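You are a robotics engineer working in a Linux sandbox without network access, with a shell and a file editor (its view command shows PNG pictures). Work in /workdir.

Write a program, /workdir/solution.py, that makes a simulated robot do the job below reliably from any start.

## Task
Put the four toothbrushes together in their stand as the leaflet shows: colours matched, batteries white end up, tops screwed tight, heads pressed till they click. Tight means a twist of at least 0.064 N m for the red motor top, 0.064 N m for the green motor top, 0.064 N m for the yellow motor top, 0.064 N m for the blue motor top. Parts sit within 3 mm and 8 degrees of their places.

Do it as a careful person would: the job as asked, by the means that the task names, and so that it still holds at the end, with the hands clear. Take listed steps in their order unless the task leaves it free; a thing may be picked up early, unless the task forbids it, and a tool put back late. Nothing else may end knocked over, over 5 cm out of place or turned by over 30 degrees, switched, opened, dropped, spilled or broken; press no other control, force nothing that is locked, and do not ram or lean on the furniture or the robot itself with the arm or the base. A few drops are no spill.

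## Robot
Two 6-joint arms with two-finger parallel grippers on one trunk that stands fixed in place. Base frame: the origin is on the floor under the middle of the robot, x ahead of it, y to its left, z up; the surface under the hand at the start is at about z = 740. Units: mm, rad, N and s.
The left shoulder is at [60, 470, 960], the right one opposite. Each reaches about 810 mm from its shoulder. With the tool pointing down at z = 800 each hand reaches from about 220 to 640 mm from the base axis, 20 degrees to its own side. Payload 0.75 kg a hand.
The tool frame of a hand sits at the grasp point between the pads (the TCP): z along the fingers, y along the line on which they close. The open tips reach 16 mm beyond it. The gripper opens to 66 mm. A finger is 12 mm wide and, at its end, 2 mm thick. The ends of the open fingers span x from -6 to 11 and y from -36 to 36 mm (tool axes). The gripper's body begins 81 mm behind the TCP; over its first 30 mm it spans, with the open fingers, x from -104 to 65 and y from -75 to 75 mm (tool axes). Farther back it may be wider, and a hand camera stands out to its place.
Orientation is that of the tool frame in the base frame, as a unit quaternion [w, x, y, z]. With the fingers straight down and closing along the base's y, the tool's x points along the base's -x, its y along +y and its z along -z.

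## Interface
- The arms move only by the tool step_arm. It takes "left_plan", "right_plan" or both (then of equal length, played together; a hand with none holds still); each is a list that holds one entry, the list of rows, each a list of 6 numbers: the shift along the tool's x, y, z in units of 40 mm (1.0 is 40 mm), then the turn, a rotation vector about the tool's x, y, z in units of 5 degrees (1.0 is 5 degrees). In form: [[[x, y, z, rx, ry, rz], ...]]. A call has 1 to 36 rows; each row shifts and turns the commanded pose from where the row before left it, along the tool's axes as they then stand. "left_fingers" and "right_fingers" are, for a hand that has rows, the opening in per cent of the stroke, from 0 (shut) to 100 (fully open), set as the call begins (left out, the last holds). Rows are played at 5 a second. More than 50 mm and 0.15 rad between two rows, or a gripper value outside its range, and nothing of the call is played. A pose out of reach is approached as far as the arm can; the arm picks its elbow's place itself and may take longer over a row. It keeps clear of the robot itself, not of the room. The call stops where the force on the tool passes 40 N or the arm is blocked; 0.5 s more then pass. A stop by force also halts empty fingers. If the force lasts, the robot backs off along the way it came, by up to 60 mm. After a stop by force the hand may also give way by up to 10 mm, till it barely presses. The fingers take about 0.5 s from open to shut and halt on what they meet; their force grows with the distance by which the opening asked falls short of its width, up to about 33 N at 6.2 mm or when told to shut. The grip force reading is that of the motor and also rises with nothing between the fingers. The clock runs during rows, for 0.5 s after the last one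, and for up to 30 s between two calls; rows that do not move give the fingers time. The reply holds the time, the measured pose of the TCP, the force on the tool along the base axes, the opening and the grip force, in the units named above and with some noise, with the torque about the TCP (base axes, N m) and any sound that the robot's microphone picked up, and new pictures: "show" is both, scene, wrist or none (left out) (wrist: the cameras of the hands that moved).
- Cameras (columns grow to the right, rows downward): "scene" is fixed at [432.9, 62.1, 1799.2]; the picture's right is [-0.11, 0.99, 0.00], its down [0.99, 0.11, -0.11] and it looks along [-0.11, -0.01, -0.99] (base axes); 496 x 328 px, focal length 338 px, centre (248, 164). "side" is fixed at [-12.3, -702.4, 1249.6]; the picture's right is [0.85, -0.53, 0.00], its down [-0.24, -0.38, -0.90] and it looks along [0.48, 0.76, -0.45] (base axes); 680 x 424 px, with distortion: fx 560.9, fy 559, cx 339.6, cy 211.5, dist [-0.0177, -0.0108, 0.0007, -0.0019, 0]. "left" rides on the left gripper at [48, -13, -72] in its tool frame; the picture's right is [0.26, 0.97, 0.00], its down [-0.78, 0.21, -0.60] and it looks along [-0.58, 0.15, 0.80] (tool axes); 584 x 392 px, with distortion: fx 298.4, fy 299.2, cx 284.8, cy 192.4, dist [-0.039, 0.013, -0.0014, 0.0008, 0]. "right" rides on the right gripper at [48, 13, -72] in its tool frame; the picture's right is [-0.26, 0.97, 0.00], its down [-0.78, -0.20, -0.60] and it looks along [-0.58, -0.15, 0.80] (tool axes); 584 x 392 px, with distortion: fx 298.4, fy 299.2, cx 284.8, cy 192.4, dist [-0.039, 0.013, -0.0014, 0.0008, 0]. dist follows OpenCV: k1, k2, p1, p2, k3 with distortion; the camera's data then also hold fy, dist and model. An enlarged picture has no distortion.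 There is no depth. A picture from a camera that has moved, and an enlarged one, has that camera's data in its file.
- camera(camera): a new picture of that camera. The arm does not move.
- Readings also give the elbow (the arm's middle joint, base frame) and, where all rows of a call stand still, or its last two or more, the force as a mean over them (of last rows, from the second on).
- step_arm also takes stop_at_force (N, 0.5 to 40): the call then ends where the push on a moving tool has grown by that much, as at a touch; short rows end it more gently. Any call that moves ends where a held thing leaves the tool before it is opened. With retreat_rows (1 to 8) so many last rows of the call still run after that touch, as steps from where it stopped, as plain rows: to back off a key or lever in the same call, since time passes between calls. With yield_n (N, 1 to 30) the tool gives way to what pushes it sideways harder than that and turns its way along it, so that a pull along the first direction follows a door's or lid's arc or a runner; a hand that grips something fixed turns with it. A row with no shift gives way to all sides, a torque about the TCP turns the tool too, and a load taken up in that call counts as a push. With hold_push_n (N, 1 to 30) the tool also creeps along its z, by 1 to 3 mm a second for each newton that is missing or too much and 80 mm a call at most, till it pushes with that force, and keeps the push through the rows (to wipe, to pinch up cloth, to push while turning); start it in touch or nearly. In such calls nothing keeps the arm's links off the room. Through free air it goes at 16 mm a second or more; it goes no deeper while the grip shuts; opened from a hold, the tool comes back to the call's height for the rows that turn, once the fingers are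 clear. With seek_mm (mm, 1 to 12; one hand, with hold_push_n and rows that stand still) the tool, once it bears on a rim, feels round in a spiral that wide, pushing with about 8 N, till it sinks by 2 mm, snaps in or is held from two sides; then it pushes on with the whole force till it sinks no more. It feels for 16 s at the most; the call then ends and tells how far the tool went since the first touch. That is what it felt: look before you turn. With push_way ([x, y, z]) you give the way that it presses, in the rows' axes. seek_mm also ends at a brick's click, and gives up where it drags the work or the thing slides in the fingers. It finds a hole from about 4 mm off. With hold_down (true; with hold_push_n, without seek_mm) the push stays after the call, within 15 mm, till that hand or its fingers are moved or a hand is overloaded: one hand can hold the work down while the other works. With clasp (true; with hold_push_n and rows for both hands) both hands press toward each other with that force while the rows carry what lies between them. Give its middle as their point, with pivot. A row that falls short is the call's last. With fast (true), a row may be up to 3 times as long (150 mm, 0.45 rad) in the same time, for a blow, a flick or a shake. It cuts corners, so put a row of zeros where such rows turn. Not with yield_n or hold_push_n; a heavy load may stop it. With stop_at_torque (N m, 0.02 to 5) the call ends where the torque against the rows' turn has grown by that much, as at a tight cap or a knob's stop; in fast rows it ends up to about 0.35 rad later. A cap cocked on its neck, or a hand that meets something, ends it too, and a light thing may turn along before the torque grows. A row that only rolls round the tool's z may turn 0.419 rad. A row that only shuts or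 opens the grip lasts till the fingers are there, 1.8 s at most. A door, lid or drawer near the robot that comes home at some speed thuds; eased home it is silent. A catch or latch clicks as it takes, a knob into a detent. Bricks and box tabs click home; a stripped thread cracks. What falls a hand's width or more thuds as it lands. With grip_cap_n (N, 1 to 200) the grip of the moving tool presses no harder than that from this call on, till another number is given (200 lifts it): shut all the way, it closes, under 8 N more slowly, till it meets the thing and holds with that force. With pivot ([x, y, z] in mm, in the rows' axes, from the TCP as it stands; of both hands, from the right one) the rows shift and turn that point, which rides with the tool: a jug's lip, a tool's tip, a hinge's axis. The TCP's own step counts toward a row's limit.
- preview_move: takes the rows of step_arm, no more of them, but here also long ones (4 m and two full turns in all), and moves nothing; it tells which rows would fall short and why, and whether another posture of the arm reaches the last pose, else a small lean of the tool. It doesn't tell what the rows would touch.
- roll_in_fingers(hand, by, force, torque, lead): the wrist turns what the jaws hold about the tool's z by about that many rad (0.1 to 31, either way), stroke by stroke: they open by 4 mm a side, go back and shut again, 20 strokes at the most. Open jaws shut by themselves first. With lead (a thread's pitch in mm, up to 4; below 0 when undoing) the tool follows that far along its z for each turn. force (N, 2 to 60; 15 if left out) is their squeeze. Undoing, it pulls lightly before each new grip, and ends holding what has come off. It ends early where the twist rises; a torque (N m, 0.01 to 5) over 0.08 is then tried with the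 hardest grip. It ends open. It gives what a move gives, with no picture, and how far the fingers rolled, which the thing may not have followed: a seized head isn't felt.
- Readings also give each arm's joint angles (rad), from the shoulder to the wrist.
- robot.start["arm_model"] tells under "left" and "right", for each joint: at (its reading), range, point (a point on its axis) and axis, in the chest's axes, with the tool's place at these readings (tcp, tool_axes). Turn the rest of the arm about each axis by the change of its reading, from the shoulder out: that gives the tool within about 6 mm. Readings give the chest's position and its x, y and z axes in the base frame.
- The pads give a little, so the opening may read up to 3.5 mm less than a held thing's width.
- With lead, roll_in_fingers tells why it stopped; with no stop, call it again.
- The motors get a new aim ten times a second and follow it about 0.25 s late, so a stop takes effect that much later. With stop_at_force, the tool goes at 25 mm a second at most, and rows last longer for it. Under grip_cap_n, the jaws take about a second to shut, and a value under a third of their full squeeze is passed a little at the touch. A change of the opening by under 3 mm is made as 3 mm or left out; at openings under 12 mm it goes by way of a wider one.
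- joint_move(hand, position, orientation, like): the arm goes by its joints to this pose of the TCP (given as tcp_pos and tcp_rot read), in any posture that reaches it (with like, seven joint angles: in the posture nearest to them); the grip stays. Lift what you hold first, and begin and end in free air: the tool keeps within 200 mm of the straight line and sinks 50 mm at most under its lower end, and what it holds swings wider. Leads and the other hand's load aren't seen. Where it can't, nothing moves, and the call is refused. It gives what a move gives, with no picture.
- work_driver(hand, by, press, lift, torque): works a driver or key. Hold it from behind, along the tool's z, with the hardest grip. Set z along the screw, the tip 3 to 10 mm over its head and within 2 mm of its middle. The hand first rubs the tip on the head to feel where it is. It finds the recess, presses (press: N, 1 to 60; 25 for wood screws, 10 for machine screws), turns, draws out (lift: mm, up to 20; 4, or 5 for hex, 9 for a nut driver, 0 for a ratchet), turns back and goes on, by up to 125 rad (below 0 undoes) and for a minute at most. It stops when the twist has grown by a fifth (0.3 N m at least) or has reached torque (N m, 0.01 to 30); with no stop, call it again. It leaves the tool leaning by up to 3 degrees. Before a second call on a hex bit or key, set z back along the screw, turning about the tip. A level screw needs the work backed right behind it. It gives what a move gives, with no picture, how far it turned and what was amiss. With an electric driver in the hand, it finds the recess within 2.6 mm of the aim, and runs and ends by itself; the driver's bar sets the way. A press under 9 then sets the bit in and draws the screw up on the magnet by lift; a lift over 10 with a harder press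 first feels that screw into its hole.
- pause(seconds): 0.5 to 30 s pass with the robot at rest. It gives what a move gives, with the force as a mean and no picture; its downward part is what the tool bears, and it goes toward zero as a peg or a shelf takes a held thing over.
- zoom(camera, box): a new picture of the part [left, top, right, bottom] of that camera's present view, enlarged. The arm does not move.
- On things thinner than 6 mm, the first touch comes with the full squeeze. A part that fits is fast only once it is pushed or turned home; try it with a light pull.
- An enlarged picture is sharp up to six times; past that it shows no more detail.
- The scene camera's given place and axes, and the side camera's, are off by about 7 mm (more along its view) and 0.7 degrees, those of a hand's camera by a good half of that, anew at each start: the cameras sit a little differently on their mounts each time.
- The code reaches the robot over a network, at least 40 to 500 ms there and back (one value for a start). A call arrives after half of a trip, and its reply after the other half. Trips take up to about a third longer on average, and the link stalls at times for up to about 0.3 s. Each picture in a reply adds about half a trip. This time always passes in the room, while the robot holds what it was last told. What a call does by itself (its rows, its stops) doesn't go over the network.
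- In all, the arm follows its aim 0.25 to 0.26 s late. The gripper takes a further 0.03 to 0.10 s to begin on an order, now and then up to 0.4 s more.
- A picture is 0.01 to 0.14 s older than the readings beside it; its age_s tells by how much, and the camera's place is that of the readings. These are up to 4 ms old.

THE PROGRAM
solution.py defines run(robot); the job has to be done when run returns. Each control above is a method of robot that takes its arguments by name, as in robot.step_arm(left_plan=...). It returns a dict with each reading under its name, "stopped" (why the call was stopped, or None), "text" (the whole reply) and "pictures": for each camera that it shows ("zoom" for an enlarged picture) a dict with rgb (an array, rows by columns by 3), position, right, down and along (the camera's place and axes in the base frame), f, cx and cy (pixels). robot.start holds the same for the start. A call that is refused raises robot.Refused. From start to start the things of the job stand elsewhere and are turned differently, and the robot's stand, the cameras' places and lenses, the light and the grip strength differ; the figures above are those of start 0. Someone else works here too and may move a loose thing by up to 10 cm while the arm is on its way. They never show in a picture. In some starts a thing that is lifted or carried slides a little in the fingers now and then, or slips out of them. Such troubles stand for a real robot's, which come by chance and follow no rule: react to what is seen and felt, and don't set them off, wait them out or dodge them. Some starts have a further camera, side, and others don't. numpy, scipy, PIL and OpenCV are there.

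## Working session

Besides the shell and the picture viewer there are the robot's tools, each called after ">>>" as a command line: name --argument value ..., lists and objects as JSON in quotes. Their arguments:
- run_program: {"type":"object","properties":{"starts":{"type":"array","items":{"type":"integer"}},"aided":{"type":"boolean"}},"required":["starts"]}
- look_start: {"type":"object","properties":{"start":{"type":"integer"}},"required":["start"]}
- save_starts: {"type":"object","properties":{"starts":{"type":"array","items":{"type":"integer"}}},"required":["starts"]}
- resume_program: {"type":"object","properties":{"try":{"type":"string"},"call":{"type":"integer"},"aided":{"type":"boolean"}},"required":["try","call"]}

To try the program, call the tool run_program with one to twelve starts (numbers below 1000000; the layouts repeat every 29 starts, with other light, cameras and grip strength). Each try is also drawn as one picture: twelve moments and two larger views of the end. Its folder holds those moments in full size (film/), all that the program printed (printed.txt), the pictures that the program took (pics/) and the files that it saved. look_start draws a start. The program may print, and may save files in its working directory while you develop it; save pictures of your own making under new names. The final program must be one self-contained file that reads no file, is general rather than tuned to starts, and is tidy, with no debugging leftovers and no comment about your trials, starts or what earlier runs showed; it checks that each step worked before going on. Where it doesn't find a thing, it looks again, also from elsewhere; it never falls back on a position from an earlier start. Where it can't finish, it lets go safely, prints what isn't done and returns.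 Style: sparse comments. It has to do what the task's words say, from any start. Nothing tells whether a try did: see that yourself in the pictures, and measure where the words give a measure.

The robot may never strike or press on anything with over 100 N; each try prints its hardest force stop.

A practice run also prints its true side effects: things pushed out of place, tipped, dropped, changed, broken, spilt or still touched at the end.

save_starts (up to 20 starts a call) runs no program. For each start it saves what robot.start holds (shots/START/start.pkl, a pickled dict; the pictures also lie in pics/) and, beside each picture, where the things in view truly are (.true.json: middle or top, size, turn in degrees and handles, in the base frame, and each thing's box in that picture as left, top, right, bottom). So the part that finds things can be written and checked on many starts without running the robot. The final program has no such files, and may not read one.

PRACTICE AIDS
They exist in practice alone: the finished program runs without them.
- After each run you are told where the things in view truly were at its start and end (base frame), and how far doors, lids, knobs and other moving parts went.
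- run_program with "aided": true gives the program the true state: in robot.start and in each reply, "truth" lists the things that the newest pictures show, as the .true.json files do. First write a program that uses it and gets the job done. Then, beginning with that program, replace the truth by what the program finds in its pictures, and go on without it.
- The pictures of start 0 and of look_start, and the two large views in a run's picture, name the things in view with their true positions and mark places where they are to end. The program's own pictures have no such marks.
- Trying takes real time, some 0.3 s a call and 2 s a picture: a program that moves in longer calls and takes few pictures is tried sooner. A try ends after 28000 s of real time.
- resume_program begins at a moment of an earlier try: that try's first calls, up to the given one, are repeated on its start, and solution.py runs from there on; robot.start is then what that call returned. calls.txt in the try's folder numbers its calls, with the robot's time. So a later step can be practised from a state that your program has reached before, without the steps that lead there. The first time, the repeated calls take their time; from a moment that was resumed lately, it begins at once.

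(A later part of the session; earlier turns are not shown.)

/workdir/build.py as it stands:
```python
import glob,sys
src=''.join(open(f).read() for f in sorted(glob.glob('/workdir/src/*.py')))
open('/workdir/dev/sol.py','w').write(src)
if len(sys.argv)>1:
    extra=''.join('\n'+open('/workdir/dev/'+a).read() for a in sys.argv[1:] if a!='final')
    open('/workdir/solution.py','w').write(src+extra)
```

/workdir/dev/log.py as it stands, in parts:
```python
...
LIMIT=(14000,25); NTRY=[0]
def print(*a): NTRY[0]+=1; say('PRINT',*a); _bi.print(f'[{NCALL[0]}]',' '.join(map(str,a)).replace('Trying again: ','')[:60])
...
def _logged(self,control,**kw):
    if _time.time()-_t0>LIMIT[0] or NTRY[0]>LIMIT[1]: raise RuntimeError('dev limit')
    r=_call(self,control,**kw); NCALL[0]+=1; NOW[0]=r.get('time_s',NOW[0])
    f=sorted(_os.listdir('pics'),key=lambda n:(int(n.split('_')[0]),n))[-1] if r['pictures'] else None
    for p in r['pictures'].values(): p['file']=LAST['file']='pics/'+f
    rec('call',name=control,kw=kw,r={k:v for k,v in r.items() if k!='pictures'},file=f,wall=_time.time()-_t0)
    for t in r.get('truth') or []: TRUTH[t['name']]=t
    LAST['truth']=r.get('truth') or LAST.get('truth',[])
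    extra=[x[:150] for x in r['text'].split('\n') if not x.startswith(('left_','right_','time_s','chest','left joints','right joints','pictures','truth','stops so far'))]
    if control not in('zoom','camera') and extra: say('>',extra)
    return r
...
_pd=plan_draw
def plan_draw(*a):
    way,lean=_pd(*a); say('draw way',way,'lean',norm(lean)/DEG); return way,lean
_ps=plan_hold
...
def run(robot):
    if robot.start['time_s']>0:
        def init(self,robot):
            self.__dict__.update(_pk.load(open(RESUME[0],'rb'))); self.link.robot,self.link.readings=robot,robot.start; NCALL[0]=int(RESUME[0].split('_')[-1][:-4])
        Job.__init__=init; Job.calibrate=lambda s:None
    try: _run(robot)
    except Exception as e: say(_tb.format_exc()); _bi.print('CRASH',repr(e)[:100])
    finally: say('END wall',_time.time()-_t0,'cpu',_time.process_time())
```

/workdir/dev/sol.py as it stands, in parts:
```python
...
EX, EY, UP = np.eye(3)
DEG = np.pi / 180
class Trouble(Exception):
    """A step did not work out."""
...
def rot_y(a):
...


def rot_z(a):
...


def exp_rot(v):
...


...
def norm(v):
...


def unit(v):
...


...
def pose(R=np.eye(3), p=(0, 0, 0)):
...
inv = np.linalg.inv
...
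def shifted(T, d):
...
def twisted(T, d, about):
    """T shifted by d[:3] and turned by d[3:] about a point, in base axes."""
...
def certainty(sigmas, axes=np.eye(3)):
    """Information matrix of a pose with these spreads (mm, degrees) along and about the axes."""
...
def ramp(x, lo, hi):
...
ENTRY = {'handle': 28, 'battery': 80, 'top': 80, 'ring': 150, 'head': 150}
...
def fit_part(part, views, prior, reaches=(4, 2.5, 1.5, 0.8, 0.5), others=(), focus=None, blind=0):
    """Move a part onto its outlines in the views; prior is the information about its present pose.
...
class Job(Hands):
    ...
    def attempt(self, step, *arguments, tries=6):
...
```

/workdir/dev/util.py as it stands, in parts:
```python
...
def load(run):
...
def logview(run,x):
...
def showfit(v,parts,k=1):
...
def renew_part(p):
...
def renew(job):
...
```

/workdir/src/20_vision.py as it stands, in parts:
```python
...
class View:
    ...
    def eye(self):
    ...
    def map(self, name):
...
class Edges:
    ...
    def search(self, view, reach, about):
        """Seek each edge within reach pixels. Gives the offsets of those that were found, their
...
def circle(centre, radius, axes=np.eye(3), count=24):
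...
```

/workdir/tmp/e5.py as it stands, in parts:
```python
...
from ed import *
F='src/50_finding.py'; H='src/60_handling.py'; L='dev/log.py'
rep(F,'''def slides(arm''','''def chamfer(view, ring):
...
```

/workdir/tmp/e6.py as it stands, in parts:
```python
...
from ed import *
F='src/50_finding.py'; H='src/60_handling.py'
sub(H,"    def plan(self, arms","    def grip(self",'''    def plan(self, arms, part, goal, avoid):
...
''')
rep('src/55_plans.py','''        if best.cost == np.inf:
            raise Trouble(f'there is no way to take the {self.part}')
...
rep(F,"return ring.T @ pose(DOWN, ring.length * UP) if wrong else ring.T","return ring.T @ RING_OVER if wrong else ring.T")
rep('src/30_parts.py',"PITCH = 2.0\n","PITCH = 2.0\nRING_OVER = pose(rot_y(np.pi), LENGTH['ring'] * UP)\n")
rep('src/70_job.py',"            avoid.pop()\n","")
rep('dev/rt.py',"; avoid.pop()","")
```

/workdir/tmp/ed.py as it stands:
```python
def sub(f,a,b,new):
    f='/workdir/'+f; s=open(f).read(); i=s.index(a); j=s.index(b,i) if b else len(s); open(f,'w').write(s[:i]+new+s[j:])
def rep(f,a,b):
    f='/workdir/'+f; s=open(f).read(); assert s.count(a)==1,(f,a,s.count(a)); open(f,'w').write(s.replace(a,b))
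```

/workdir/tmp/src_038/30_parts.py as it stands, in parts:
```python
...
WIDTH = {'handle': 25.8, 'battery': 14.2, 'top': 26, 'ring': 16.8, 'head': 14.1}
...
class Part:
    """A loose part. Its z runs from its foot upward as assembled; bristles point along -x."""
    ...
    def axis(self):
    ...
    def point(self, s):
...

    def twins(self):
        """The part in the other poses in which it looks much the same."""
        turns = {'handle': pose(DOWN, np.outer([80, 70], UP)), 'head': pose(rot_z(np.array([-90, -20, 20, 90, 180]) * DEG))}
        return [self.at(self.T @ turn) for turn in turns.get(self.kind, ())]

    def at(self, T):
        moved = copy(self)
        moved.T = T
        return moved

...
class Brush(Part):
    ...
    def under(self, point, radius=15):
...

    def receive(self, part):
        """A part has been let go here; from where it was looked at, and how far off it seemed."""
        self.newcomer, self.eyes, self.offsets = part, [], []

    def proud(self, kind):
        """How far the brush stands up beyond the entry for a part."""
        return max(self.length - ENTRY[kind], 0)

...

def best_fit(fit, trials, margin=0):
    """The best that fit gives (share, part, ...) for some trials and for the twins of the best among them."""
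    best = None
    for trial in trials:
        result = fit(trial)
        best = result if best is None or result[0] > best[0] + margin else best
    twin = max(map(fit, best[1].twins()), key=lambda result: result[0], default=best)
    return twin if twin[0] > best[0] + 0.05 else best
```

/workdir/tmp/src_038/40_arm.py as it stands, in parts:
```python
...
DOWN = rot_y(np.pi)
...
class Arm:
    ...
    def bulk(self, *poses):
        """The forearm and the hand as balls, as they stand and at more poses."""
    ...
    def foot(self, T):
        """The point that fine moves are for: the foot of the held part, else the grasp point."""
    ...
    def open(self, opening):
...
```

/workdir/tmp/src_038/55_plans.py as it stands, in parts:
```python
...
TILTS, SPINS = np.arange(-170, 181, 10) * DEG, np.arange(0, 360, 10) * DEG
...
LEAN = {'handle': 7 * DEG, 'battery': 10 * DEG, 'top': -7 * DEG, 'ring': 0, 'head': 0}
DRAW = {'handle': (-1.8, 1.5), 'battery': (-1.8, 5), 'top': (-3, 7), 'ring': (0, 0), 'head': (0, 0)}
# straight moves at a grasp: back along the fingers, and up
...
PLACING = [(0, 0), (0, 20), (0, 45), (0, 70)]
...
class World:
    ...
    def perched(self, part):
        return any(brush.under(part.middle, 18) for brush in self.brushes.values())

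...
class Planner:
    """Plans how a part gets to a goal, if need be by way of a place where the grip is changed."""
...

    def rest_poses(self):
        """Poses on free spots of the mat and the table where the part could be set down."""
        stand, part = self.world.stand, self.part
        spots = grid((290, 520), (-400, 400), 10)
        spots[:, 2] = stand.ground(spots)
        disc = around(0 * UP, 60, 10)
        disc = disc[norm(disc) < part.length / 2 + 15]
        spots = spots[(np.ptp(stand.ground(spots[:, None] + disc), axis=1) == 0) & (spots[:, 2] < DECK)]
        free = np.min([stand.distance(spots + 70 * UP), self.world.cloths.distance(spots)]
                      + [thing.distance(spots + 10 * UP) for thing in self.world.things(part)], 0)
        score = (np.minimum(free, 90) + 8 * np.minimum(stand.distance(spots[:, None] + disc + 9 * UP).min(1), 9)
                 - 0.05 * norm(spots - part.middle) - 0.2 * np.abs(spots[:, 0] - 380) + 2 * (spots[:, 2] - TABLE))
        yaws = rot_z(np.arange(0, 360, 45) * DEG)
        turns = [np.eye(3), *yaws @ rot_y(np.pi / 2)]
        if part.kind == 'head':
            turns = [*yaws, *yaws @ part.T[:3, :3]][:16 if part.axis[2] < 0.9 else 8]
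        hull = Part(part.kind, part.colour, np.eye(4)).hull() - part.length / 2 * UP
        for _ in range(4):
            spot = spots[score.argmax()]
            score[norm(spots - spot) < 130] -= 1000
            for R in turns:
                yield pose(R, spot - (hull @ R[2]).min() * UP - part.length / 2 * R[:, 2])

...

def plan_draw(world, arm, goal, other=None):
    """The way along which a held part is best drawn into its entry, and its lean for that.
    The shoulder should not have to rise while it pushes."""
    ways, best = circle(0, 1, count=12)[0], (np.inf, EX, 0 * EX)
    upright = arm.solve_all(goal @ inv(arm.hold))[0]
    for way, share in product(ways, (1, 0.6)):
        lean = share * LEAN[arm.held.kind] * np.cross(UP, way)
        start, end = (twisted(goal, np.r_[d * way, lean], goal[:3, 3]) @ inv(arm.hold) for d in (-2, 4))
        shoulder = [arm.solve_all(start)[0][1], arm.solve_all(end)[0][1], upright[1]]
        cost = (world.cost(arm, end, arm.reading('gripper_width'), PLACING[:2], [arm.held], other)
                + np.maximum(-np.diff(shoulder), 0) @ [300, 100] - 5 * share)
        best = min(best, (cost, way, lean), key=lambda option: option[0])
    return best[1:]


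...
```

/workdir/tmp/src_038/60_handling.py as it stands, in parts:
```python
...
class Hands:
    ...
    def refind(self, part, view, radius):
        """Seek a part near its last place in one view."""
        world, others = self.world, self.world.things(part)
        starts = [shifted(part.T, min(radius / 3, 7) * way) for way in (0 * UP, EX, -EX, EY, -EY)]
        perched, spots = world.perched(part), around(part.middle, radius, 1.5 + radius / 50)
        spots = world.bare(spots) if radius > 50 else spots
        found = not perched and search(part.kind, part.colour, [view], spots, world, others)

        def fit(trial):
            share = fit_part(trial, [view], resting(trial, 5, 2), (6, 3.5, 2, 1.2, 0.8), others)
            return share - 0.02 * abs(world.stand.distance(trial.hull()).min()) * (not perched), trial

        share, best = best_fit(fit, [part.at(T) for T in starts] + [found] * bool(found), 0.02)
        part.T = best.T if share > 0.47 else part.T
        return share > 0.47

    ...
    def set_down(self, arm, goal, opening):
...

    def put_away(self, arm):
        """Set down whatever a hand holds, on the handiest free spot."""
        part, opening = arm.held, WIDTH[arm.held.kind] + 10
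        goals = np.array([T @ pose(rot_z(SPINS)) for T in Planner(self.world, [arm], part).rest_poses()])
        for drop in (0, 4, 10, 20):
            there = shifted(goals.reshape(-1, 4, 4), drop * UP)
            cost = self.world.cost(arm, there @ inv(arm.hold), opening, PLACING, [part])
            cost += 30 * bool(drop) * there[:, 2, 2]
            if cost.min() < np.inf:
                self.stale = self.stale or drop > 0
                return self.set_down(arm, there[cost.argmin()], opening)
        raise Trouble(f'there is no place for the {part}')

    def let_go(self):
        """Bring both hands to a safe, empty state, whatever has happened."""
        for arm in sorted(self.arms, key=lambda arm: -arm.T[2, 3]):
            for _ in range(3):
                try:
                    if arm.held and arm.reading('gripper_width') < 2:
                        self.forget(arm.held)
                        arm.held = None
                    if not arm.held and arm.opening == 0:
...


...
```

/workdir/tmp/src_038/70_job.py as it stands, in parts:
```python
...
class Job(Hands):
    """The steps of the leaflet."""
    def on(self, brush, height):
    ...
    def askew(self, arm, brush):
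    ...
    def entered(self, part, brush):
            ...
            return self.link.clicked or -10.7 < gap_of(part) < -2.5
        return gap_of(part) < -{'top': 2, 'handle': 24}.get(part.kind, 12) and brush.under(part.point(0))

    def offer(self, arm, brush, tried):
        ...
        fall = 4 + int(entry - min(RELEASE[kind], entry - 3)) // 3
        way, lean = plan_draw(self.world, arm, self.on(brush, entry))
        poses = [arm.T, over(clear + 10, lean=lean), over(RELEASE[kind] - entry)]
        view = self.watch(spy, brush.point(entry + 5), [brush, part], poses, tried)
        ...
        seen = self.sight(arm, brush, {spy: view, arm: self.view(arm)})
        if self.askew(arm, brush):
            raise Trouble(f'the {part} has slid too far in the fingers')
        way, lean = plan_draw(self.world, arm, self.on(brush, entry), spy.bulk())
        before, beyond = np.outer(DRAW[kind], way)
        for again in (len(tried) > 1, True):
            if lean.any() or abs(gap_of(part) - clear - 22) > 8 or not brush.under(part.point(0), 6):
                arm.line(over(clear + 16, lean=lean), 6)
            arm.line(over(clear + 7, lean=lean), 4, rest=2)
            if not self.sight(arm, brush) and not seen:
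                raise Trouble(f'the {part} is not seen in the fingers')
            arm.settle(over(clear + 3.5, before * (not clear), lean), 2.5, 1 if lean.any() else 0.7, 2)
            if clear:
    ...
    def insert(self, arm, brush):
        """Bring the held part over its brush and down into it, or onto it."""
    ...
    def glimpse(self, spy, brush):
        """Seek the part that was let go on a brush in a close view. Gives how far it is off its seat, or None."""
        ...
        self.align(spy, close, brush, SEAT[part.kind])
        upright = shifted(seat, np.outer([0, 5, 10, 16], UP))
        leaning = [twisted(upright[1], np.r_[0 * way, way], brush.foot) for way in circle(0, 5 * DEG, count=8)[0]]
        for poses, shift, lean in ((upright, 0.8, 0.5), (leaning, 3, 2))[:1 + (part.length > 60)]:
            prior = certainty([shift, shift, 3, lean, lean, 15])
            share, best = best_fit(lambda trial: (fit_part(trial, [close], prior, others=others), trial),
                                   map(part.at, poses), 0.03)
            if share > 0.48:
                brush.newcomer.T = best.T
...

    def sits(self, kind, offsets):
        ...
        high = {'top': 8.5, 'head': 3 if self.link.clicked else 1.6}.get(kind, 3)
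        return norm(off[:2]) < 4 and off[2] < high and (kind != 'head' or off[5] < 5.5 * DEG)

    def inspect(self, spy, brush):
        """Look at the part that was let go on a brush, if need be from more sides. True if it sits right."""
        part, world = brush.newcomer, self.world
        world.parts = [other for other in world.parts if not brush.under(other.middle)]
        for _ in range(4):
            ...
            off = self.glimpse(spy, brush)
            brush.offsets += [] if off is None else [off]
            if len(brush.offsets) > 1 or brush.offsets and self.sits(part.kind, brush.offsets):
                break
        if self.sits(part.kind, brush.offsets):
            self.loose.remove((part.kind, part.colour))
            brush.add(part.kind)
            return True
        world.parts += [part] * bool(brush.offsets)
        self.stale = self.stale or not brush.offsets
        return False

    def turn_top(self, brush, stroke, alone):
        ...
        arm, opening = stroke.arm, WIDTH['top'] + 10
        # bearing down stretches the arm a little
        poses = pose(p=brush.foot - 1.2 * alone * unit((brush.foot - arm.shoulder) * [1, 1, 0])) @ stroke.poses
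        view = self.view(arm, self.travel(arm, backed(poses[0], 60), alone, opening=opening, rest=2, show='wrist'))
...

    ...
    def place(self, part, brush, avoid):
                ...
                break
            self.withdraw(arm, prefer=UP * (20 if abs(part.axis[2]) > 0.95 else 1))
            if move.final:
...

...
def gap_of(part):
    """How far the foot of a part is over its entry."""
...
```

```bash
cd /workdir/dev && cat > draws2.py <<'EOF'
import sys,glob,re
from util import *
rows={}
for d in sorted(sum((glob.glob(f'/workdir/runs/{a}_start*') for a in sys.argv[1:]),[])):
    try: L=open(d+'/log.txt').read().split('\n')
    except: continue
    kind=None; calls=None
    for i,l in enumerate(L):
        if '===' in l: kind=l.split('===')[1].split()[1]
        if 'draw way' in l: way=np.array(l.split('way')[1].split('lean')[0].strip()[1:-1].split(),float)
        if 'plan ' in l and 'give' in l: give=l.split('give')[1].split()[0]; side='left' if ' left ' in l else 'right'
        if ' bear 2.5' in l and 'foot' in l:
            calls=calls or {x['n']:x for x in load(d) if x['kind']=='call'}
            n=int(l.split()[0][1:]); foot=np.array(re.search(r'foot \[(.*?)\]',l)[1].split(),float); mv=np.array(re.search(r'moved \[(.*?)\]',l)[1].split(),float)
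            r=calls[n]['r']; p=np.array(r[side+'_tcp_pos']); s=1 if side=='left' else -1; rad=unit((p-[60,470*s,0])*[1,1,0]); w=unit(way)
            ok=foot[2]-ENTRY[kind]<-{'handle':20,'battery':10,'ring':10}.get(kind,2.5)
            rows.setdefault(kind,[]).append((ok,w@rad,foot@rad,foot@w,mv@rad,foot[2],d[-3:],n,give))
for k,v in rows.items():
    A=np.array([x[:6] for x in v],float); print(k,len(A),'ok',A[:,0].mean().round(2),'radial-way share',(A[:,1]>.7).mean().round(2),'ok when radial',A[A[:,1]>.7,0].mean().round(2) if (A[:,1]>.7).any() else '')
    t=(np.abs(A[:,1])<.5)|(k in('ring','head'))
    for o in(1,0):
        m=t&(A[:,0]==o)
        if m.any(): print('   ',o,m.sum(),'radial end',A[m,2].mean().round(1),A[m,2].std().round(1),'along',A[m,3].mean().round(1),'moved radial',A[m,4].mean().round(1))
    if k!='top': print('   fails',[f'{x[6]}:{x[7]} g{x[8]} w{x[1]:.1f} r{x[2]:.1f} a{x[3]:.1f} z{x[5]:.0f}' for x in v if not x[0]])
EOF
python3 draws2.py 038 035; sed -n '/    def bear_down/,/    def draw/p;/    def settle/,/    def bear_down/p' ../src/40_arm.py | head -70
```

```text
handle 89 ok 0.74 radial-way share 0.0 ok when radial 
    1 65 radial end 1.1 1.2 along 0.3 moved radial 1.1
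    0 23 radial end 2.2 1.6 along 0.4 moved radial 0.9
   fails ['128:113 g20 w-0.0 r1.7 a1.0 z31', '128:125 g20 w-0.0 r2.2 a-1.2 z32', '128:142 g20 w-0.0 r1.0 a1.8 z32', '128:152 g20 w-0.0 r1.7 a1.1 z32', '128:166 g20 w0.5 r1.6 a1.7 z22', '128:293 g10 w-0.1 r3.7 a0.1 z28', '128:305 g10 w-0.1 r0.9 a-0.1 z20', '129:69 g10 w-0.1 r3.8 a0.4 z12', '131:114 g10 w0.0 r2.6 a-1.3 z27', '132:145 g20 w0.0 r4.6 a-0.2 z28', '134:116 g10 w0.0 r-0.7 a0.8 z18', '135:85 g0 w-0.1 r0.7 a0.0 z12', '136:66 g20 w-0.0 r4.7 a-1.3 z28', '137:87 g10 w-0.1 r1.9 a-0.1 z11', '137:113 g20 w-0.0 r4.6 a1.5 z28', '139:65 g20 w-0.0 r1.9 a0.5 z10', '145:90 g10 w0.0 r0.8 a-0.4 z26', '145:112 g10 w-0.1 r3.9 a-0.7 z26', '145:146 g10 w-0.1 r2.4 a1.3 z27', '146:62 g10 w-0.0 r1.8 a-0.1 z27', '146:113 g20 w0.0 r3.4 a2.2 z29', '149:86 g20 w-0.1 r2.6 a0.8 z26', '149:138 g0 w-0.0 r-1.8 a2.3 z27']
battery 77 ok 0.94 radial-way share 0.14 ok when radial 1.0
    1 61 radial end 2.1 2.0 along 1.0 moved radial 1.7
    0 5 radial end 3.7 3.8 along 1.0 moved radial 2.8
   fails ['128:427 g10 w-0.1 r10.8 a-1.3 z78', '130:153 g-10 w0.0 r-0.1 a-1.0 z80', '131:165 g10 w-0.0 r1.4 a3.0 z80', '149:184 g10 w-0.1 r3.5 a-0.4 z80', '149:257 g20 w-0.1 r3.0 a4.9 z81']
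top 90 ok 0.68 radial-way share 0.24 ok when radial 0.91
    1 40 radial end 1.5 0.7 along 1.6 moved radial 1.5
    0 27 radial end 1.9 0.9 along -0.4 moved radial 1.6
ring 71 ok 0.83 radial-way share 0.04 ok when radial 1.0
    1 59 radial end 1.7 1.4 along -0.1 moved radial 1.5
    0 12 radial end 1.9 1.1 along -0.4 moved radial 0.4
   fails ['133:743 g10 w0.1 r3.2 a0.8 z150', '135:688 g-10 w0.1 r2.7 a2.0 z151', '135:696 g-10 w0.1 r0.3 a-0.4 z141', '136:818 g10 w0.4 r1.4 a-1.4 z148', '138:816 g20 w-0.0 r2.0 a-0.3 z150', '140:835 g-10 w-0.0 r0.4 a-0.8 z151', '140:846 g-10 w-0.0 r3.9 a-1.2 z150', '143:666 g20 w0.1 r2.2 a-0.1 z150', '149:747 g10 w0.1 r1.4 a0.4 z150', '149:758 g10 w0.1 r1.9 a0.2 z150', '149:774 g10 w0.1 r2.8 a-0.7 z150', '150:684 g20 w0.1 r0.4 a-3.0 z150']
head 70 ok 0.8 radial-way share 0.0 ok when radial 
    1 56 radial end 1.2 0.9 along 0.0 moved radial 1.0
    0 14 radial end 1.8 0.9 along -0.5 moved radial 0.2
   fails ['133:912 g20 w0.0 r1.5 a-0.6 z150', '134:864 g20 w-0.0 r1.6 a-0.4 z150', '134:958 g20 w0.0 r0.5 a0.1 z150', '135:842 g30 w0.1 r2.3 a0.6 z150', '140:962 g10 w-0.0 r0.5 a-1.1 z150', '146:869 g20 w0.0 r2.5 a0.0 z151', '147:701 g20 w0.1 r2.2 a-1.8 z150', '147:764 g0 w-0.0 r2.5 a0.2 z150', '147:802 g30 w0.1 r2.4 a-1.5 z150', '149:849 g20 w0.1 r1.1 a-1.1 z152', '149:947 g30 w0.1 r1.5 a-0.9 z151', '149:958 g30 w0.1 r1.0 a0.0 z150', '150:777 g10 w0.0 r2.1 a0.1 z150', '150:817 g30 w0.2 r3.8 a-1.1 z150']
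    def settle(self, T, step, across, along, way=UP, **options):
        """Go to a pose, and correct till it is met closely enough across a way and along it."""
        self.line(T, step, rest=1, **options)
        for count in range(7):
            off = self.foot(T) - self.foot(self.T)
            if norm(np.cross(off, way)) < across and abs(off @ way) < along or count > 2 and norm(off) < along + 6:
                return
            self.line(shifted(T, -np.clip(off @ way, -along / 2, along / 2) * way), rest=1)
        raise Trouble(f'the {self.side} hand does not get to its place')

    def close(self, width, force=200):
        self.follow([], opening=0, rest=3, grip_cap_n=force)
        if not self.grips(width):
            raise Trouble('the fingers did not close on the part')

    def grips(self, width):
        return -3.5 < self.reading('gripper_width') - width < 1.5

    def open(self, opening):
        self.held = None
        self.follow([], opening=opening, rest=2)

    def bear_down(self, force, path=(), rest=0, **options):
    def bear_down(self, force, path=(), rest=0, **options):
        """Keep pushing straight down, through a path or at rest. The shoulder's play is taken up first."""
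        self.sense = np.where(np.arange(6) == 1, 1, self.sense)
        play = (self.read - self.lag(self.q, self.sense) - self.command) * (np.arange(6) == 1)
        if play[1] > 0.008:
            self.play([self.command, self.command + play])
        return self.follow(path, rest=rest, free=False, hold_push_n=force,
                           push_way=(-self.T[2, :3]).tolist(), **options)

    def draw(self, poses, rest):
```

```bash
cd /workdir && cat tmp/smoke.py; cat dev/util.py; grep -n "shoulder" src/40_arm.py | head -5; sed -n '/^class Arm/,/    def refresh/p' src/40_arm.py | head -50
```

```text
import sys; sys.path.insert(0,'/workdir/dev')
from util import *
class FakeEyes:
    def close_up(s,arm,X): return s.v
for S,ns in((128,(654,552)),(131,None),(130,None)):
    run=f'/workdir/runs/035_start{S}'; L=load(run); X=[x for x in L if x['kind']=='fit' and x['tag']=='inspect']
    X=[x for x in X if x['n'] in ns] if ns else (X[-1:] if S==131 else X[::4])
    for x in X:
        s=max(n for n in (int(f.split('_')[-1][:-4]) for f in glob.glob(run+'/state_*.pkl')) if n<x['n'])
        job=Job.__new__(Job); job.__dict__.update(pickle.load(open(f'{run}/state_{s}.pkl','rb'))); renew(job)
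        p=renew_part(x['parts'][0]); b=job.world.brushes[x['parts'][1].colour] if len(x['parts'])>1 else min(job.world.brushes.values(),key=lambda b:norm(b.foot-p.point(0)))
        job.eyes=FakeEyes(); job.eyes.v=logview(run,x); b.receive(p); arm=job.arms[0]; arm.refresh=lambda:None
        off=job.glimpse(arm,b); print(S,x['n'],p,off,off is not None and job.sits(p.kind,[off]))
import sys,json,glob,pickle,os; sys.path.insert(0,'/workdir'); sys.path.insert(0,'/workdir/dev')
from sol import *
import sol
from mont import mont
np.set_printoptions(precision=2,suppress=True,linewidth=170)
def loadpic(f):
    p=json.load(open(f[:-4]+'.json')); p['rgb']=cv2.imread(f)[:,:,::-1].copy(); return p
def canvas(v,k=1): return cv2.resize(np.clip(v.rgb[:,:,::-1]*255,0,255).astype(np.uint8),None,fx=k,fy=k,interpolation=cv2.INTER_CUBIC)
def dots(im,v,X,col=(255,0,255),k=1):
    for u in v.project(X[v.depth(X)>5]): cv2.circle(im,tuple(np.round(((u+.5)*k-.5)*8).astype(int)),5,col,-1,cv2.LINE_AA,3)
    return im
def load(run):
    out=[]
    with open(run+'/log.pkl','rb') as f:
        while True:
            try: out.append(pickle.load(f))
            except (EOFError,pickle.UnpicklingError): return out

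def logview(run,x):
    v=View(loadpic(run+'/'+x['file']),x['gains']); v.T=x['T']
    if 'hidden' in x: v.hidden=np.unpackbits(x['hidden'])[:v.hidden.size].reshape(v.hidden.shape).astype(v.hidden.dtype)
    return v
def showfit(v,parts,k=1):
    im=canvas(v,k)
    for p in parts: dots(im,v,p.edges(v).X,k=k)
    return im
def renew_part(p):
    if p.kind=='brush':
        kinds,slack=p.kinds,p.slack; p.kinds,p.solids,p.length=[],[],0
        for k in kinds: p.add(k)
        p.slack=slack
        if os.environ.get('NOSHAFT') and 'top' in kinds: p.solids[2].colours[-1]=''
    else: p.solids=SHAPES[p.kind]
    return p
def renew(job):
    for p in job.world.parts+list(job.world.brushes.values()): renew_part(p)
    job.__dict__.setdefault('gone',[]); return job
41:        self.shoulder = np.add(start['chest position'], model['point'][1]).round()
62:        elbow = self.shoulder + R1 @ rot_y(q[1]) @ UPPER_ARM
67:        return (T, np.array([self.shoulder, self.shoulder, elbow, wrist, wrist, wrist]),
101:        x, y, z = np.moveaxis(T[..., :3, 3] - self.base - HAND * T[..., :3, 2] - self.shoulder, -1, 0)
260:        """Go straight. The shoulder has much play, so the other joints spare it a small turn back."""
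class Arm:
    """An arm with its calibration. q are true joint angles, read and command those of the motors."""

    def __init__(self, link, side):
        self.link, self.side, self.sign = link, side, 1 if side == 'right' else -1
        start = link.readings
        model = start['arm_model'][side]
        self.shoulder = np.add(start['chest position'], model['point'][1]).round()
        self.low, self.high = np.array(model['range'])[JOINTS].T
        self.mount = inv(self.read_pose()) @ camera_pose(start['pictures'][side])
        self.fix, self.spread = np.zeros(len(SPREAD)), np.diag(SPREAD ** 2)
        self.sightings = []
        self.opening, self.held, self.hold = STROKE, None, None
        self.nudge, self.doubt = np.zeros(3), 4 * np.eye(3)
        self.refresh()
        self.command, self.sense, self.wider = self.read, np.ones(6), np.zeros(6)

    def reading(self, name):
        return self.link.readings[f'{self.side}_{name}']

    def read_pose(self):
        return pose(Rotation.from_quat(np.roll(self.reading('tcp_rot'), -1)).as_matrix(),
                    self.reading('tcp_pos'))

    def chain(self, q):
        """The tool's pose, a point on each joint's axis, and the axes."""
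        s = self.sign
        R1 = rot_z(s * q[0])
        elbow = self.shoulder + R1 @ rot_y(q[1]) @ UPPER_ARM
        R3 = R1 @ rot_y(q[1] + q[2] - np.pi / 2)
        wrist = elbow + FOREARM * R3[:, 0]
        R5 = R3 @ rot_x(s * q[3]) @ rot_y(q[4])
        T = pose(R5 @ rot_x(s * q[5]) @ TOOL, wrist + HAND * R5[:, 0])
        return (T, np.array([self.shoulder, self.shoulder, elbow, wrist, wrist, wrist]),
                np.array([s * UP, R1[:, 1], R1[:, 1], s * R3[:, 0], R5[:, 1], s * R5[:, 0]]))

    def jacobian(self, q, about):
        _, points, axes = self.chain(q)
        return np.vstack([np.cross(axes, about - self.base - points).T, axes.T])

    def weight(self, q):
        """Roughly the torque of gravity at each joint."""
        T, points, axes = self.chain(q)
        moment = np.zeros((6, 3))
        for mass, centre, joints in ((0.8, 0.3 * points[1] + 0.7 * points[2], 2),
                                     (0.8, points[2:4].mean(0), 3),
                                     (0.9, apply(T, [-8, 0, -105]), 6)):
            moment[:joints] += mass * (centre - points[:joints])
        return 0.00981 * (moment[:, 0] * axes[:, 1] - moment[:, 1] * axes[:, 0])
```

```bash
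cd /workdir && export OMP_NUM_THREADS=1 OPENBLAS_NUM_THREADS=1 && cat > tmp/e2.py <<'EOF'
from ed import *
P,H,J,L='src/30_parts.py','src/60_handling.py','src/70_job.py','src/55_plans.py'
sub(P,"    def twins(self):","    def at(self, T):",'''    def twins(self, loose):
        """The part in the other poses in which it looks much the same. A loose handle may be either way up."""
        turns = pose(rot_z(np.array([-90, -20, 20, 90, 180]) * DEG)) if self.kind == 'head' else ()
        if self.kind == 'handle' and loose:
            turns = pose(DOWN, np.outer([80, 70], UP))
        return [self.at(self.T @ turn) for turn in turns]

''')
rep(P,"def best_fit(fit, trials, margin=0):","def best_fit(fit, trials, margin=0, loose=False):")
rep(P,"best[1].twins()","best[1].twins(loose)")
rep(H,"[found] * bool(found), 0.02)","[found] * bool(found), 0.02, loose=True)")
sub(P,"    def receive(self, part):","    def proud",'''    def bears(self, part):
        return self.under(part.middle, 18) or self.under(part.point(0), 10)

    def receive(self, part):
        """A part has been let go here; from where it was looked at, and how far off it seemed."""
        self.newcomer, self.eyes, self.offsets, self.draws = part, [], [], []

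''')
rep(L,"any(brush.under(part.middle, 18) for brush","any(brush.bears(part) for brush")
rep(L,"'top': (-3, 7)","'top': (-3, 8)")
rep(L,"def plan_draw(world, arm, goal, other=None):","def plan_draw(world, arm, goal, other=None, failed=()):")
rep(L,"@ [300, 100] - 5 * share)","@ [300, 100] - 5 * share\n                + sum(1.5 * ramp(way @ former, 0.3, 0.8) for former in failed))")
rep(L,"    def rest_poses(self):","    def rest_poses(self, as_held=False):")
sub(L,"        turns = [np.eye(3), *yaws @ rot_y(np.pi / 2)]","        hull = Part(",'''        turns = [*yaws] if part.kind == 'head' else [np.eye(3), *yaws @ rot_y(np.pi / 2)]
        if as_held or part.kind == 'head' and part.axis[2] < 0.9:
            turns += [*yaws @ part.T[:3, :3]]
''')
sub(H,"    def put_away(self, arm):","    def let_go",'''    def put_away(self, arm):
        """Set down whatever a hand holds on the handiest free spot, at need just as it sits in the fingers."""
        part, opening = arm.held, WIDTH[arm.held.kind] + 10
        for as_held, drop in product((False, True), (0, 4, 10, 20)):
            goals = [T @ pose(rot_z(SPINS)) for T in Planner(self.world, [arm], part).rest_poses(as_held)]
            goals = shifted(np.concatenate(goals), drop * UP)
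            cost = self.world.cost(arm, goals @ inv(arm.hold), opening, PLACING, [part])
            cost += 30 * bool(drop) * goals[:, 2, 2]
            if cost.min() < np.inf:
                self.stale = self.stale or as_held or drop > 0
                return self.set_down(arm, goals[cost.argmin()], opening)
        raise Trouble(f'there is no place for the {part}')

''')
rep('src/40_arm.py',"    def read_pose(self):",'''    def outward(self, point):
        """The way in which the arm stretches a little as it bears down on a point."""
        return unit((point - self.shoulder) * [1, 1, 0])

    def read_pose(self):''')
rep(J,'''        # bearing down stretches the arm a little
        poses = pose(p=brush.foot - 1.2 * alone * unit((brush.foot - arm.shoulder) * [1, 1, 0])) @ stroke.poses''',
'''        poses = pose(p=brush.foot - 1.2 * alone * arm.outward(brush.foot)) @ stroke.poses''')
rep(J,'''        return gap_of(part) < -{'top': 2, 'handle': 24}.get(part.kind, 12) and brush.under(part.point(0))''',
'''        depth = {'top': 2, 'handle': 24}.get(part.kind, 12)
        return gap_of(part) < -depth and brush.under(part.point(0)) and (part.kind != 'top' or part.axis[2] > 0.988)''')
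sub(J,"        if self.askew(arm, brush):\n            raise Trouble(f'the {part} has slid","            if lean.any() or",'''        for again in (len(tried) > 1, True):
            if self.askew(arm, brush):
                raise Trouble(f'the {part} has slid too far in the fingers')
            way, lean = plan_draw(self.world, arm, self.on(brush, entry), spy.bulk(), brush.draws)
            before, beyond = np.outer(DRAW[kind], way) - 0.7 * arm.outward(brush.foot)
            brush.draws.append(way)
''')
rep(J,"way, lean = plan_draw(self.world, arm, self.on(brush, entry))\n        poses","lean = plan_draw(self.world, arm, self.on(brush, entry), failed=brush.draws)[1]\n        poses")
sub(J,"        upright = shifted(seat,","            prior = certainty([shift",'''        sides = circle(0, DEG, count=8)[0]
        upright, entry = shifted(seat, np.outer([0, 5, 10, 16], UP)), self.on(brush, ENTRY[part.kind])
        leaning = [twisted(upright[1], np.r_[0 * way, 5 * way], brush.foot) for way in sides]
        cocked = [twisted(entry, np.r_[0 * way, k * way], entry[:3, 3] - 8 * UP) for way in sides for k in (14, 26)]
        stages = (upright, 0.8, 0.5), (leaning, 3, 2), (cocked, 3, 8)
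        for poses, shift, lean in stages[:{'handle': 3, 'top': 3, 'head': 2}.get(part.kind, 1)]:
''')
rep(J,"return norm(off[:2]) < 4 and off[2] < high and (kind","upright = norm(off[:2]) < 4 and norm(off[3:5]) < 8 * DEG\n        return upright and off[2] < high and (kind")
sub(J,"        part, world = brush.newcomer, self.world\n","        for _ in range(4):",'''        part, world, seen = brush.newcomer, self.world, False
        world.parts = [other for other in world.parts if not brush.bears(other)]
''')
sub(J,"            brush.offsets += [] if off is None","        if self.sits(part.kind, brush.offsets):\n            self.loose",'''            if off is not None:
                seen, brush.offsets = True, brush.offsets + [off]
                if len(brush.offsets) > 1 or self.sits(part.kind, brush.offsets):
                    break
''')
rep(J,'''        world.parts += [part] * bool(brush.offsets)
        self.stale = self.stale or not brush.offsets''','''        world.parts += [part] * seen
        self.stale = self.stale or not seen''')
rep(J,"(20 if abs(part.axis[2]) > 0.95 else 1)","(20 if abs(part.axis[2]) > 0.95 or brush.bears(part) else 1)")
rep('dev/log.py',"def plan_draw(*a):\n    way,lean=_pd(*a)","def plan_draw(*a,**k):\n    way,lean=_pd(*a,**k)")
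rep('dev/util.py',"p.slack=slack\n","p.slack=slack; p.__dict__.setdefault('draws',[])\n")
EOF
cd tmp && python3 e2.py && cd .. && python3 build.py && cat > tmp/smoke2.py <<'EOF'
import sys; sys.path.insert(0,'/workdir/dev')
from util import *
class FakeEyes:
    def close_up(s,arm,X): return s.v
ims=[]
for a in sys.argv[1:]:
    S,*ns=a.split(':'); run=glob.glob(f'/workdir/runs/{S}*')[-1]; L=load(run); X=[x for x in L if x['kind']=='fit' and x['tag']=='inspect' and str(x['n']) in ns]
    for x in X:
        s=max(n for n in (int(f.split('_')[-1][:-4]) for f in glob.glob(run+'/state_*.pkl')) if n<x['n'])
        job=Job.__new__(Job); job.__dict__.update(pickle.load(open(f'{run}/state_{s}.pkl','rb'))); renew(job)
        p=renew_part(x['parts'][0]); b=job.world.brushes[x['parts'][1].colour] if len(x['parts'])>1 else job.world.brushes[p.colour]
        job.world.parts=[o for o in job.world.parts if (o.kind,o.colour)!=(p.kind,p.colour)]
        job.eyes=FakeEyes(); job.eyes.v=logview(run,x); b.receive(p); arm=job.arms[0]; arm.refresh=lambda:None
        sh=[]; f0=fit_part
        sol.fit_part=lambda *a,**k:(sh.append(f0(*a,**k)),sh[-1])[1]
        off=job.glimpse(arm,b); sol.fit_part=f0
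        print(S,x['n'],p,None if off is None else np.r_[off[:3],off[3:]/DEG].round(1),off is not None and job.sits(p.kind,[off]),len(sh),round(max(sh),2))
        ims.append(cv2.resize(showfit(job.eyes.v,[p]),None,fx=.45,fy=.45,interpolation=cv2.INTER_AREA))
while len(ims)%5: ims.append(0*ims[0])
cv2.imwrite('/workdir/tmp/m.png',np.vstack([np.hstack(ims[i:i+5]) for i in range(0,len(ims),5)]))
EOF
python3 tmp/smoke2.py 038_start142:117:285:288:290:293:295:298:300:304:330:333:335:338 038_start146:88 038_start147:109
```

```text
038_start142 117 green handle [1.9 0.7 1.6 2.4 1.  1.6] True 12 0.92
038_start142 285 blue top None False 29 0.3
038_start142 288 blue top None False 29 0.38
038_start142 290 blue top None False 29 0.25
038_start142 293 blue top None False 29 0.27
038_start142 295 blue top None False 29 0.29
038_start142 298 blue top [ 1.4  1.8  8.8 30.4 16.3  0.7] False 29 0.66
038_start142 300 blue top [ 1.2  1.6  8.3 34.3 15.6  7.1] False 29 0.81
038_start142 304 blue top None False 29 0.31
038_start142 330 blue top None False 29 0.29
038_start142 333 blue top [ 3.1  4.5  8.8 27.7  7.9  3.3] False 29 0.5
038_start142 335 blue top None False 29 0.5
038_start142 338 blue top None False 29 0.43
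038_start146 88 red handle [ 0.8  0.1  2.5  0.   0.2 18.1] True 4 0.7
038_start147 109 green handle [0.4 0.2 0.5 0.  0.3 2.1] True 4 0.71
```

View /workdir/tmp/m.png

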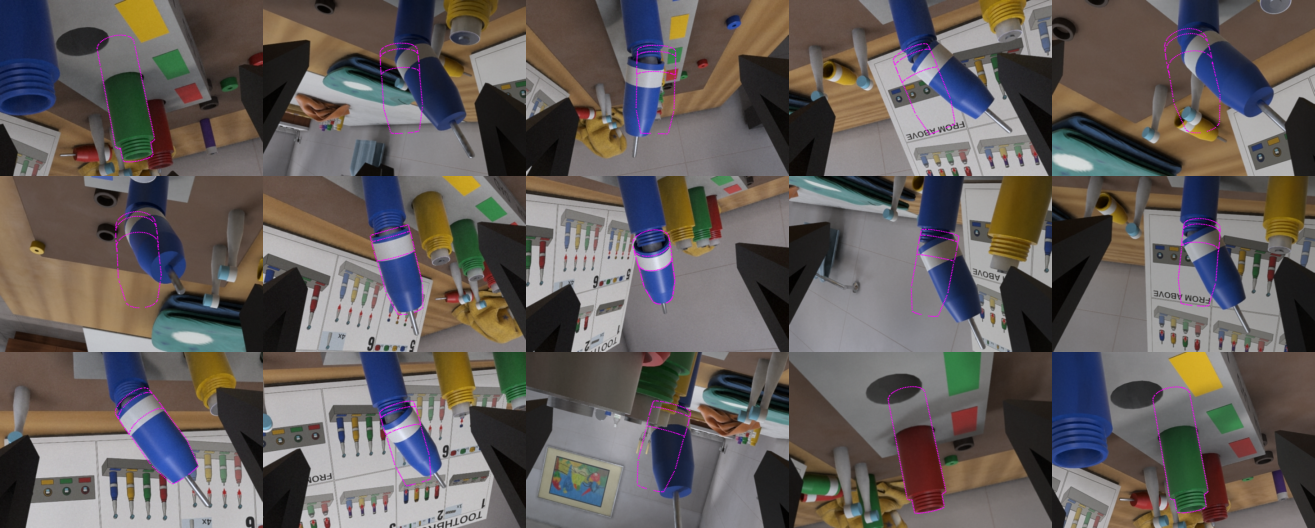

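```bash
cd /workdir && export OMP_NUM_THREADS=1 OPENBLAS_NUM_THREADS=1 && cat > tmp/e3.py <<'EOF'
from ed import *
J='src/70_job.py'
sub(J,"        sides = circle(0, DEG, count=8)[0]","        stages =",'''        upright, entry = shifted(seat, np.outer([0, 5, 10, 16], UP)), self.on(brush, ENTRY[part.kind])
        leaning = [twisted(upright[1], np.r_[0 * way, way], brush.foot) for way in circle(0, 5 * DEG, count=8)[0]]
        cocked = [entry @ pose(Rotation.from_rotvec(way).as_matrix())
                  for tilt in (18, 36) for way in circle(0, tilt * DEG, count=tilt // 2)[0]]
''')
EOF
cd tmp && python3 e3.py && cd .. && python3 build.py && grep -n "^def \|^[A-Z]" src/10_geometry.py && python3 tmp/smoke2.py 038_start142:285:288:290:293:295:298:300:304:330:333:335:338
```

```text
3:The stand serves as the calibration target for arms and cameras. Parts are found by colour and
19:EX, EY, UP = np.eye(3)
20:DEG = np.pi / 180
29:def rot(a, i, j):
38:def rot_x(a):
42:def rot_y(a):
46:def rot_z(a):
50:def exp_rot(v):
54:def log_rot(R):
58:def norm(v):
62:def unit(v):
67:def dot(a, b):
71:def pose(R=np.eye(3), p=(0, 0, 0)):
80:def apply(T, X):
86:def placed(T, balls):
90:def shifted(T, d):
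94:def twisted(T, d, about):
100:def twist(A, B, about):
105:def turn_onto(a, b):
113:def angle(a, b):
117:def certainty(sigmas, axes=np.eye(3)):
123:def ramp(x, lo, hi):
038_start142 285 blue top None False 40 0.3
038_start142 288 blue top None False 40 0.41
038_start142 290 blue top None False 40 0.25
038_start142 293 blue top None False 40 0.27
038_start142 295 blue top [ 4.   3.1  7.3 34.2 21.8 10.8] False 40 0.52
038_start142 298 blue top [ 3.   4.1  5.4 29.5 16.2  3.9] False 40 0.9
038_start142 300 blue top [ 1.4  2.3  8.6 33.3 18.4  1.7] False 40 0.81
038_start142 304 blue top [ 7.8  1.6 11.  33.8 19.7  4.9] False 40 0.76
038_start142 330 blue top None False 40 0.3
038_start142 333 blue top [ 4.7  5.2  8.3 29.2 12.1  6.3] False 40 0.61
038_start142 335 blue top [ 1.8  1.9  7.  32.9 19.2  5.3] False 40 0.82
038_start142 338 blue top [ 4.2  3.4 10.5 31.9 22.8 15.8] False 40 0.87
```

```bash
cd /workdir && export OMP_NUM_THREADS=1 OPENBLAS_NUM_THREADS=1 && cat > tmp/e4.py <<'EOF'
from ed import *
J='src/70_job.py'
sub(J,"        cocked = [entry","            if share > 0.48",'''        cocked = [entry @ pose(exp_rot(way)) for tilt in (18, 36) for way in circle(0, tilt * DEG, count=tilt // 3)[0]]
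        stages = (upright, 0.8, 0.5, 4), (leaning, 3, 2, 4), (cocked, 3, 8, 12)
        for poses, shift, lean, reach in stages[:{'handle': 3, 'top': 3, 'head': 2}.get(part.kind, 1)]:
            prior, reaches = certainty([shift, shift, 3, lean, lean, 15]), np.geomspace(reach, 0.5, 4 + reach // 3)
            share, best = best_fit(lambda trial: (fit_part(trial, [close], prior, reaches, others), trial),
                                   map(part.at, poses), 0.03)
''')
EOF
cd tmp && python3 e4.py && cd .. && python3 build.py && time python3 tmp/smoke2.py 038_start142:285:288:290:293:295:298:300:304:330:333:335:338:117 038_start146:88 038_start147:109
```

```text
038_start142 117 green handle [ 1.4  0.4  0.2  0.   0.  15.3] True 4 0.57
038_start142 285 blue top [ 6.4  3.2  8.4 34.6 18.9  4.6] False 31 0.8
038_start142 288 blue top [ 4.5  6.4  8.6 26.4 20.8  5.1] False 31 0.7
038_start142 290 blue top [ 5.9  5.1  8.4 33.4 18.8  7.3] False 31 0.87
038_start142 293 blue top [ 5.5  2.7  8.  33.6 19.4  4.9] False 31 0.81
038_start142 295 blue top [ 8.3  8.5 10.1 47.8  6.4  4.9] False 31 0.54
038_start142 298 blue top [ 0.1  0.3  7.2 28.7 17.6  9.3] False 31 0.9
038_start142 300 blue top [ 0.9  2.6  7.8 33.7 17.6  0.9] False 31 0.83
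038_start142 304 blue top [ 7.9  1.8 10.7 34.9 18.4  4.8] False 31 0.88
038_start142 330 blue top [ 6.2  4.6  8.8 33.1 19.   8.4] False 31 0.85
038_start142 333 blue top [ 4.   5.   8.6 30.8 19.9 13.4] False 31 0.94
038_start142 335 blue top [ 3.3  3.   6.8 30.6 22.7 17.6] False 31 0.83
038_start142 338 blue top [ 3.9  2.4 10.4 33.2 21.5 11. ] False 31 0.91
038_start146 88 red handle [ 0.7  0.1  2.5  0.1  0.2 18. ] True 4 0.7
038_start147 109 green handle [0.5 0.2 0.6 0.  0.3 3.5] True 4 0.72
real	0m16.142s
user	0m15.801s
sys	0m0.128s
```

View /workdir/tmp/m.png

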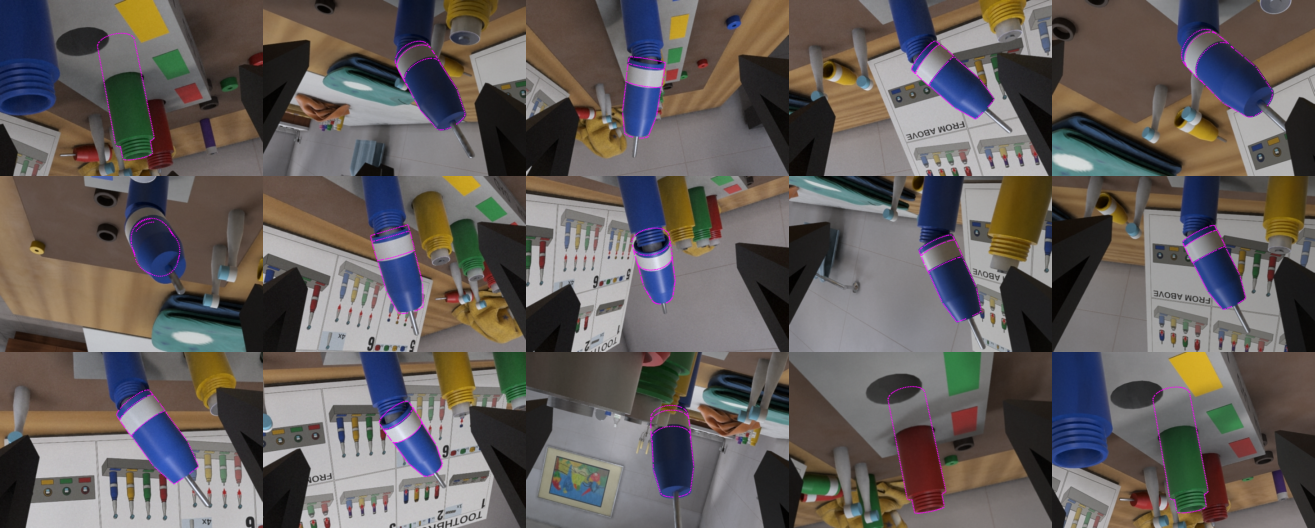

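```bash
cd /workdir && cat > tmp/e5.py <<'EOF'
from ed import *
rep('src/30_parts.py',"self.under(part.point(0), 10)","self.under(part.point(0), 13)")
rep('dev/log.py',"NCALL[0]=int(RESUME[0].split('_')[-1][:-4])","NCALL[0]=int(RESUME[0].split('_')[-1][:-4])\n            for b in self.world.brushes.values(): b.__dict__.setdefault('draws',[])")
rep('dev/log.py',"or NTRY[0]>LIMIT[1]:","or NTRY[0]>LIMIT[1] or RESUME and RESUME[1:] and NCALL[0]>int(RESUME[1]):")
EOF
cd tmp && python3 e5.py && cd .. && python3 build.py log.py && ls runs/038_start142/state_29* && echo "/workdir/runs/038_start142/state_293.pkl 375" > tmp/resume.txt && sed -n 290,296p runs/038_start142/calls.txt | cut -c1-100
```

```text
runs/038_start142/state_293.pkl
290 707.5 s zoom
291 713.8 s step_arm
292 719.5 s step_arm
293 720.0 s zoom
294 724.0 s step_arm
295 724.5 s zoom
296 730.4 s step_arm
```

>>> resume_program --try "038_start142" --call 293

```text
start 142: the program ran to its end; ended at 979 s after 83 calls; force stops 0; side effects: none; picture: runs/039_start142/film.png
truly, at the start (base frame, mm): red brush handle middle [543.0, 323.0, 790.0], turned -1.0 degrees; purple battery middle [372.0, -112.0, 775.0], turned 150.0 degrees; red name ring middle [388.0, 161.0, 754.0], turned -41.0 degrees; green brush handle middle [509.0, 228.0, 790.0], turned -10.0 degrees; purple battery middle [461.0, 326.0, 775.0], turned -45.0 degrees; green name ring middle [418.0, 199.0, 754.0], turned -33.0 degrees; yellow brush handle middle [505.0, -227.0, 790.0], turned -90.0 degrees; purple battery middle [360.0, -159.0, 775.0], turned 169.0 degrees; yellow name ring middle [359.0, -284.0, 754.0], turned -87.0 degrees; blue brush handle middle [541.0, -295.0, 790.0], turned 92.0 degrees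; purple battery middle [327.0, -89.0, 747.0], turned -88.0 degrees; blue name ring middle [369.0, 45.0, 754.0], turned -179.0 degrees; red motor top middle [645.0, 319.0, 753.0], turned 44.0 degrees; white brush head middle [563.0, 183.0, 784.0], turned -90.0 degrees; green motor top middle [505.0, 183.0, 790.0], turned -90.0 degrees; white brush head middle [563.0, 243.0, 784.0], turned -90.0 degrees
truly, at the end (base frame, mm): red brush handle middle [484.0, 102.0, 798.0], turned -77.0 degrees; purple battery middle [483.0, -24.0, 821.0], turned -103.0 degrees; red name ring middle [388.0, 161.0, 754.0], turned -41.0 degrees; green brush handle middle [483.0, 40.0, 798.0], turned -20.0 degrees; purple battery middle [484.0, 102.0, 821.0], turned 163.0 degrees; green name ring middle [418.0, 199.0, 754.0], turned -33.0 degrees; yellow brush handle middle [483.0, -23.0, 798.0], turned -97.0 degrees; purple battery middle [486.0, -81.0, 822.0], turned 93.0 degrees; yellow name ring middle [359.0, -284.0, 754.0], turned -87.0 degrees; blue brush handle middle [485.0, -83.0, 799.0], turned 103.0 degrees; purple battery middle [482.0, 40.0, 821.0], turned 164.0 degrees; blue name ring middle [369.0, 45.0, 754.0], turned -179.0 degrees; red motor top middle [645.0, 319.0, 753.0], turned 44.0 degrees; white brush head middle [564.0, 183.0, 784.0], turned -90.0 degrees; green motor top middle [505.0, 183.0, 790.0], turned -90.0 degrees; white brush head middle [563.0, 243.0, 784.0], turned -90.0 degrees
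CRASH RuntimeError('dev limit')
```

```bash
cd /workdir; ./lv 039_start142 293 380 "view\|align" | cut -c1-200 | head -60
```

```text
[293 0s] survey
[315 777s] found 11 of 12 yellow top[ 661 -243  756]t85 green top[512 188 790]t0 red top[652 326 754]t89 head[572 249 785]t0 head[573 186 785]t1 head[ 573 -162  785]t0 head[ 572 -222  785]t0 blue ring
[315 777s] survey
[336 846s] found 11 of 12 yellow top[ 661 -243  756]t86 green top[513 189 790]t0 red top[653 324 754]t89 head[573 188 785]t0 head[573 248 785]t0 head[ 571 -162  785]t0 head[ 572 -222  785]t0 blue ring
[336 846s] survey
[357 911s] found 11 of 12 yellow top[ 661 -243  756]t85 green top[513 188 790]t0 red top[653 324 754]t89 head[573 248 785]t0 head[572 188 785]t0 head[ 571 -222  785]t0 head[ 573 -163  785]t0 blue ring
[357 911s] survey
[376 976s] Traceback (most recent call last):
[376 976s] END wall 1007.35 cpu 42.14
```

```bash
cd /workdir && cat > tmp/e6.py <<'EOF'
from ed import *
rep('dev/log.py',"Job.calibrate=lambda s:None","Job.calibrate=lambda s:[(setattr(s,'stale',False),s.attempt(s.mount,b.newcomer.kind,b,[])) for b in s.world.brushes.values() if b.newcomer]")
EOF
cd tmp && python3 e6.py && cd .. && python3 build.py log.py && echo "/workdir/runs/038_start142/state_293.pkl 350" > tmp/resume.txt
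```

```text
(no output)
```

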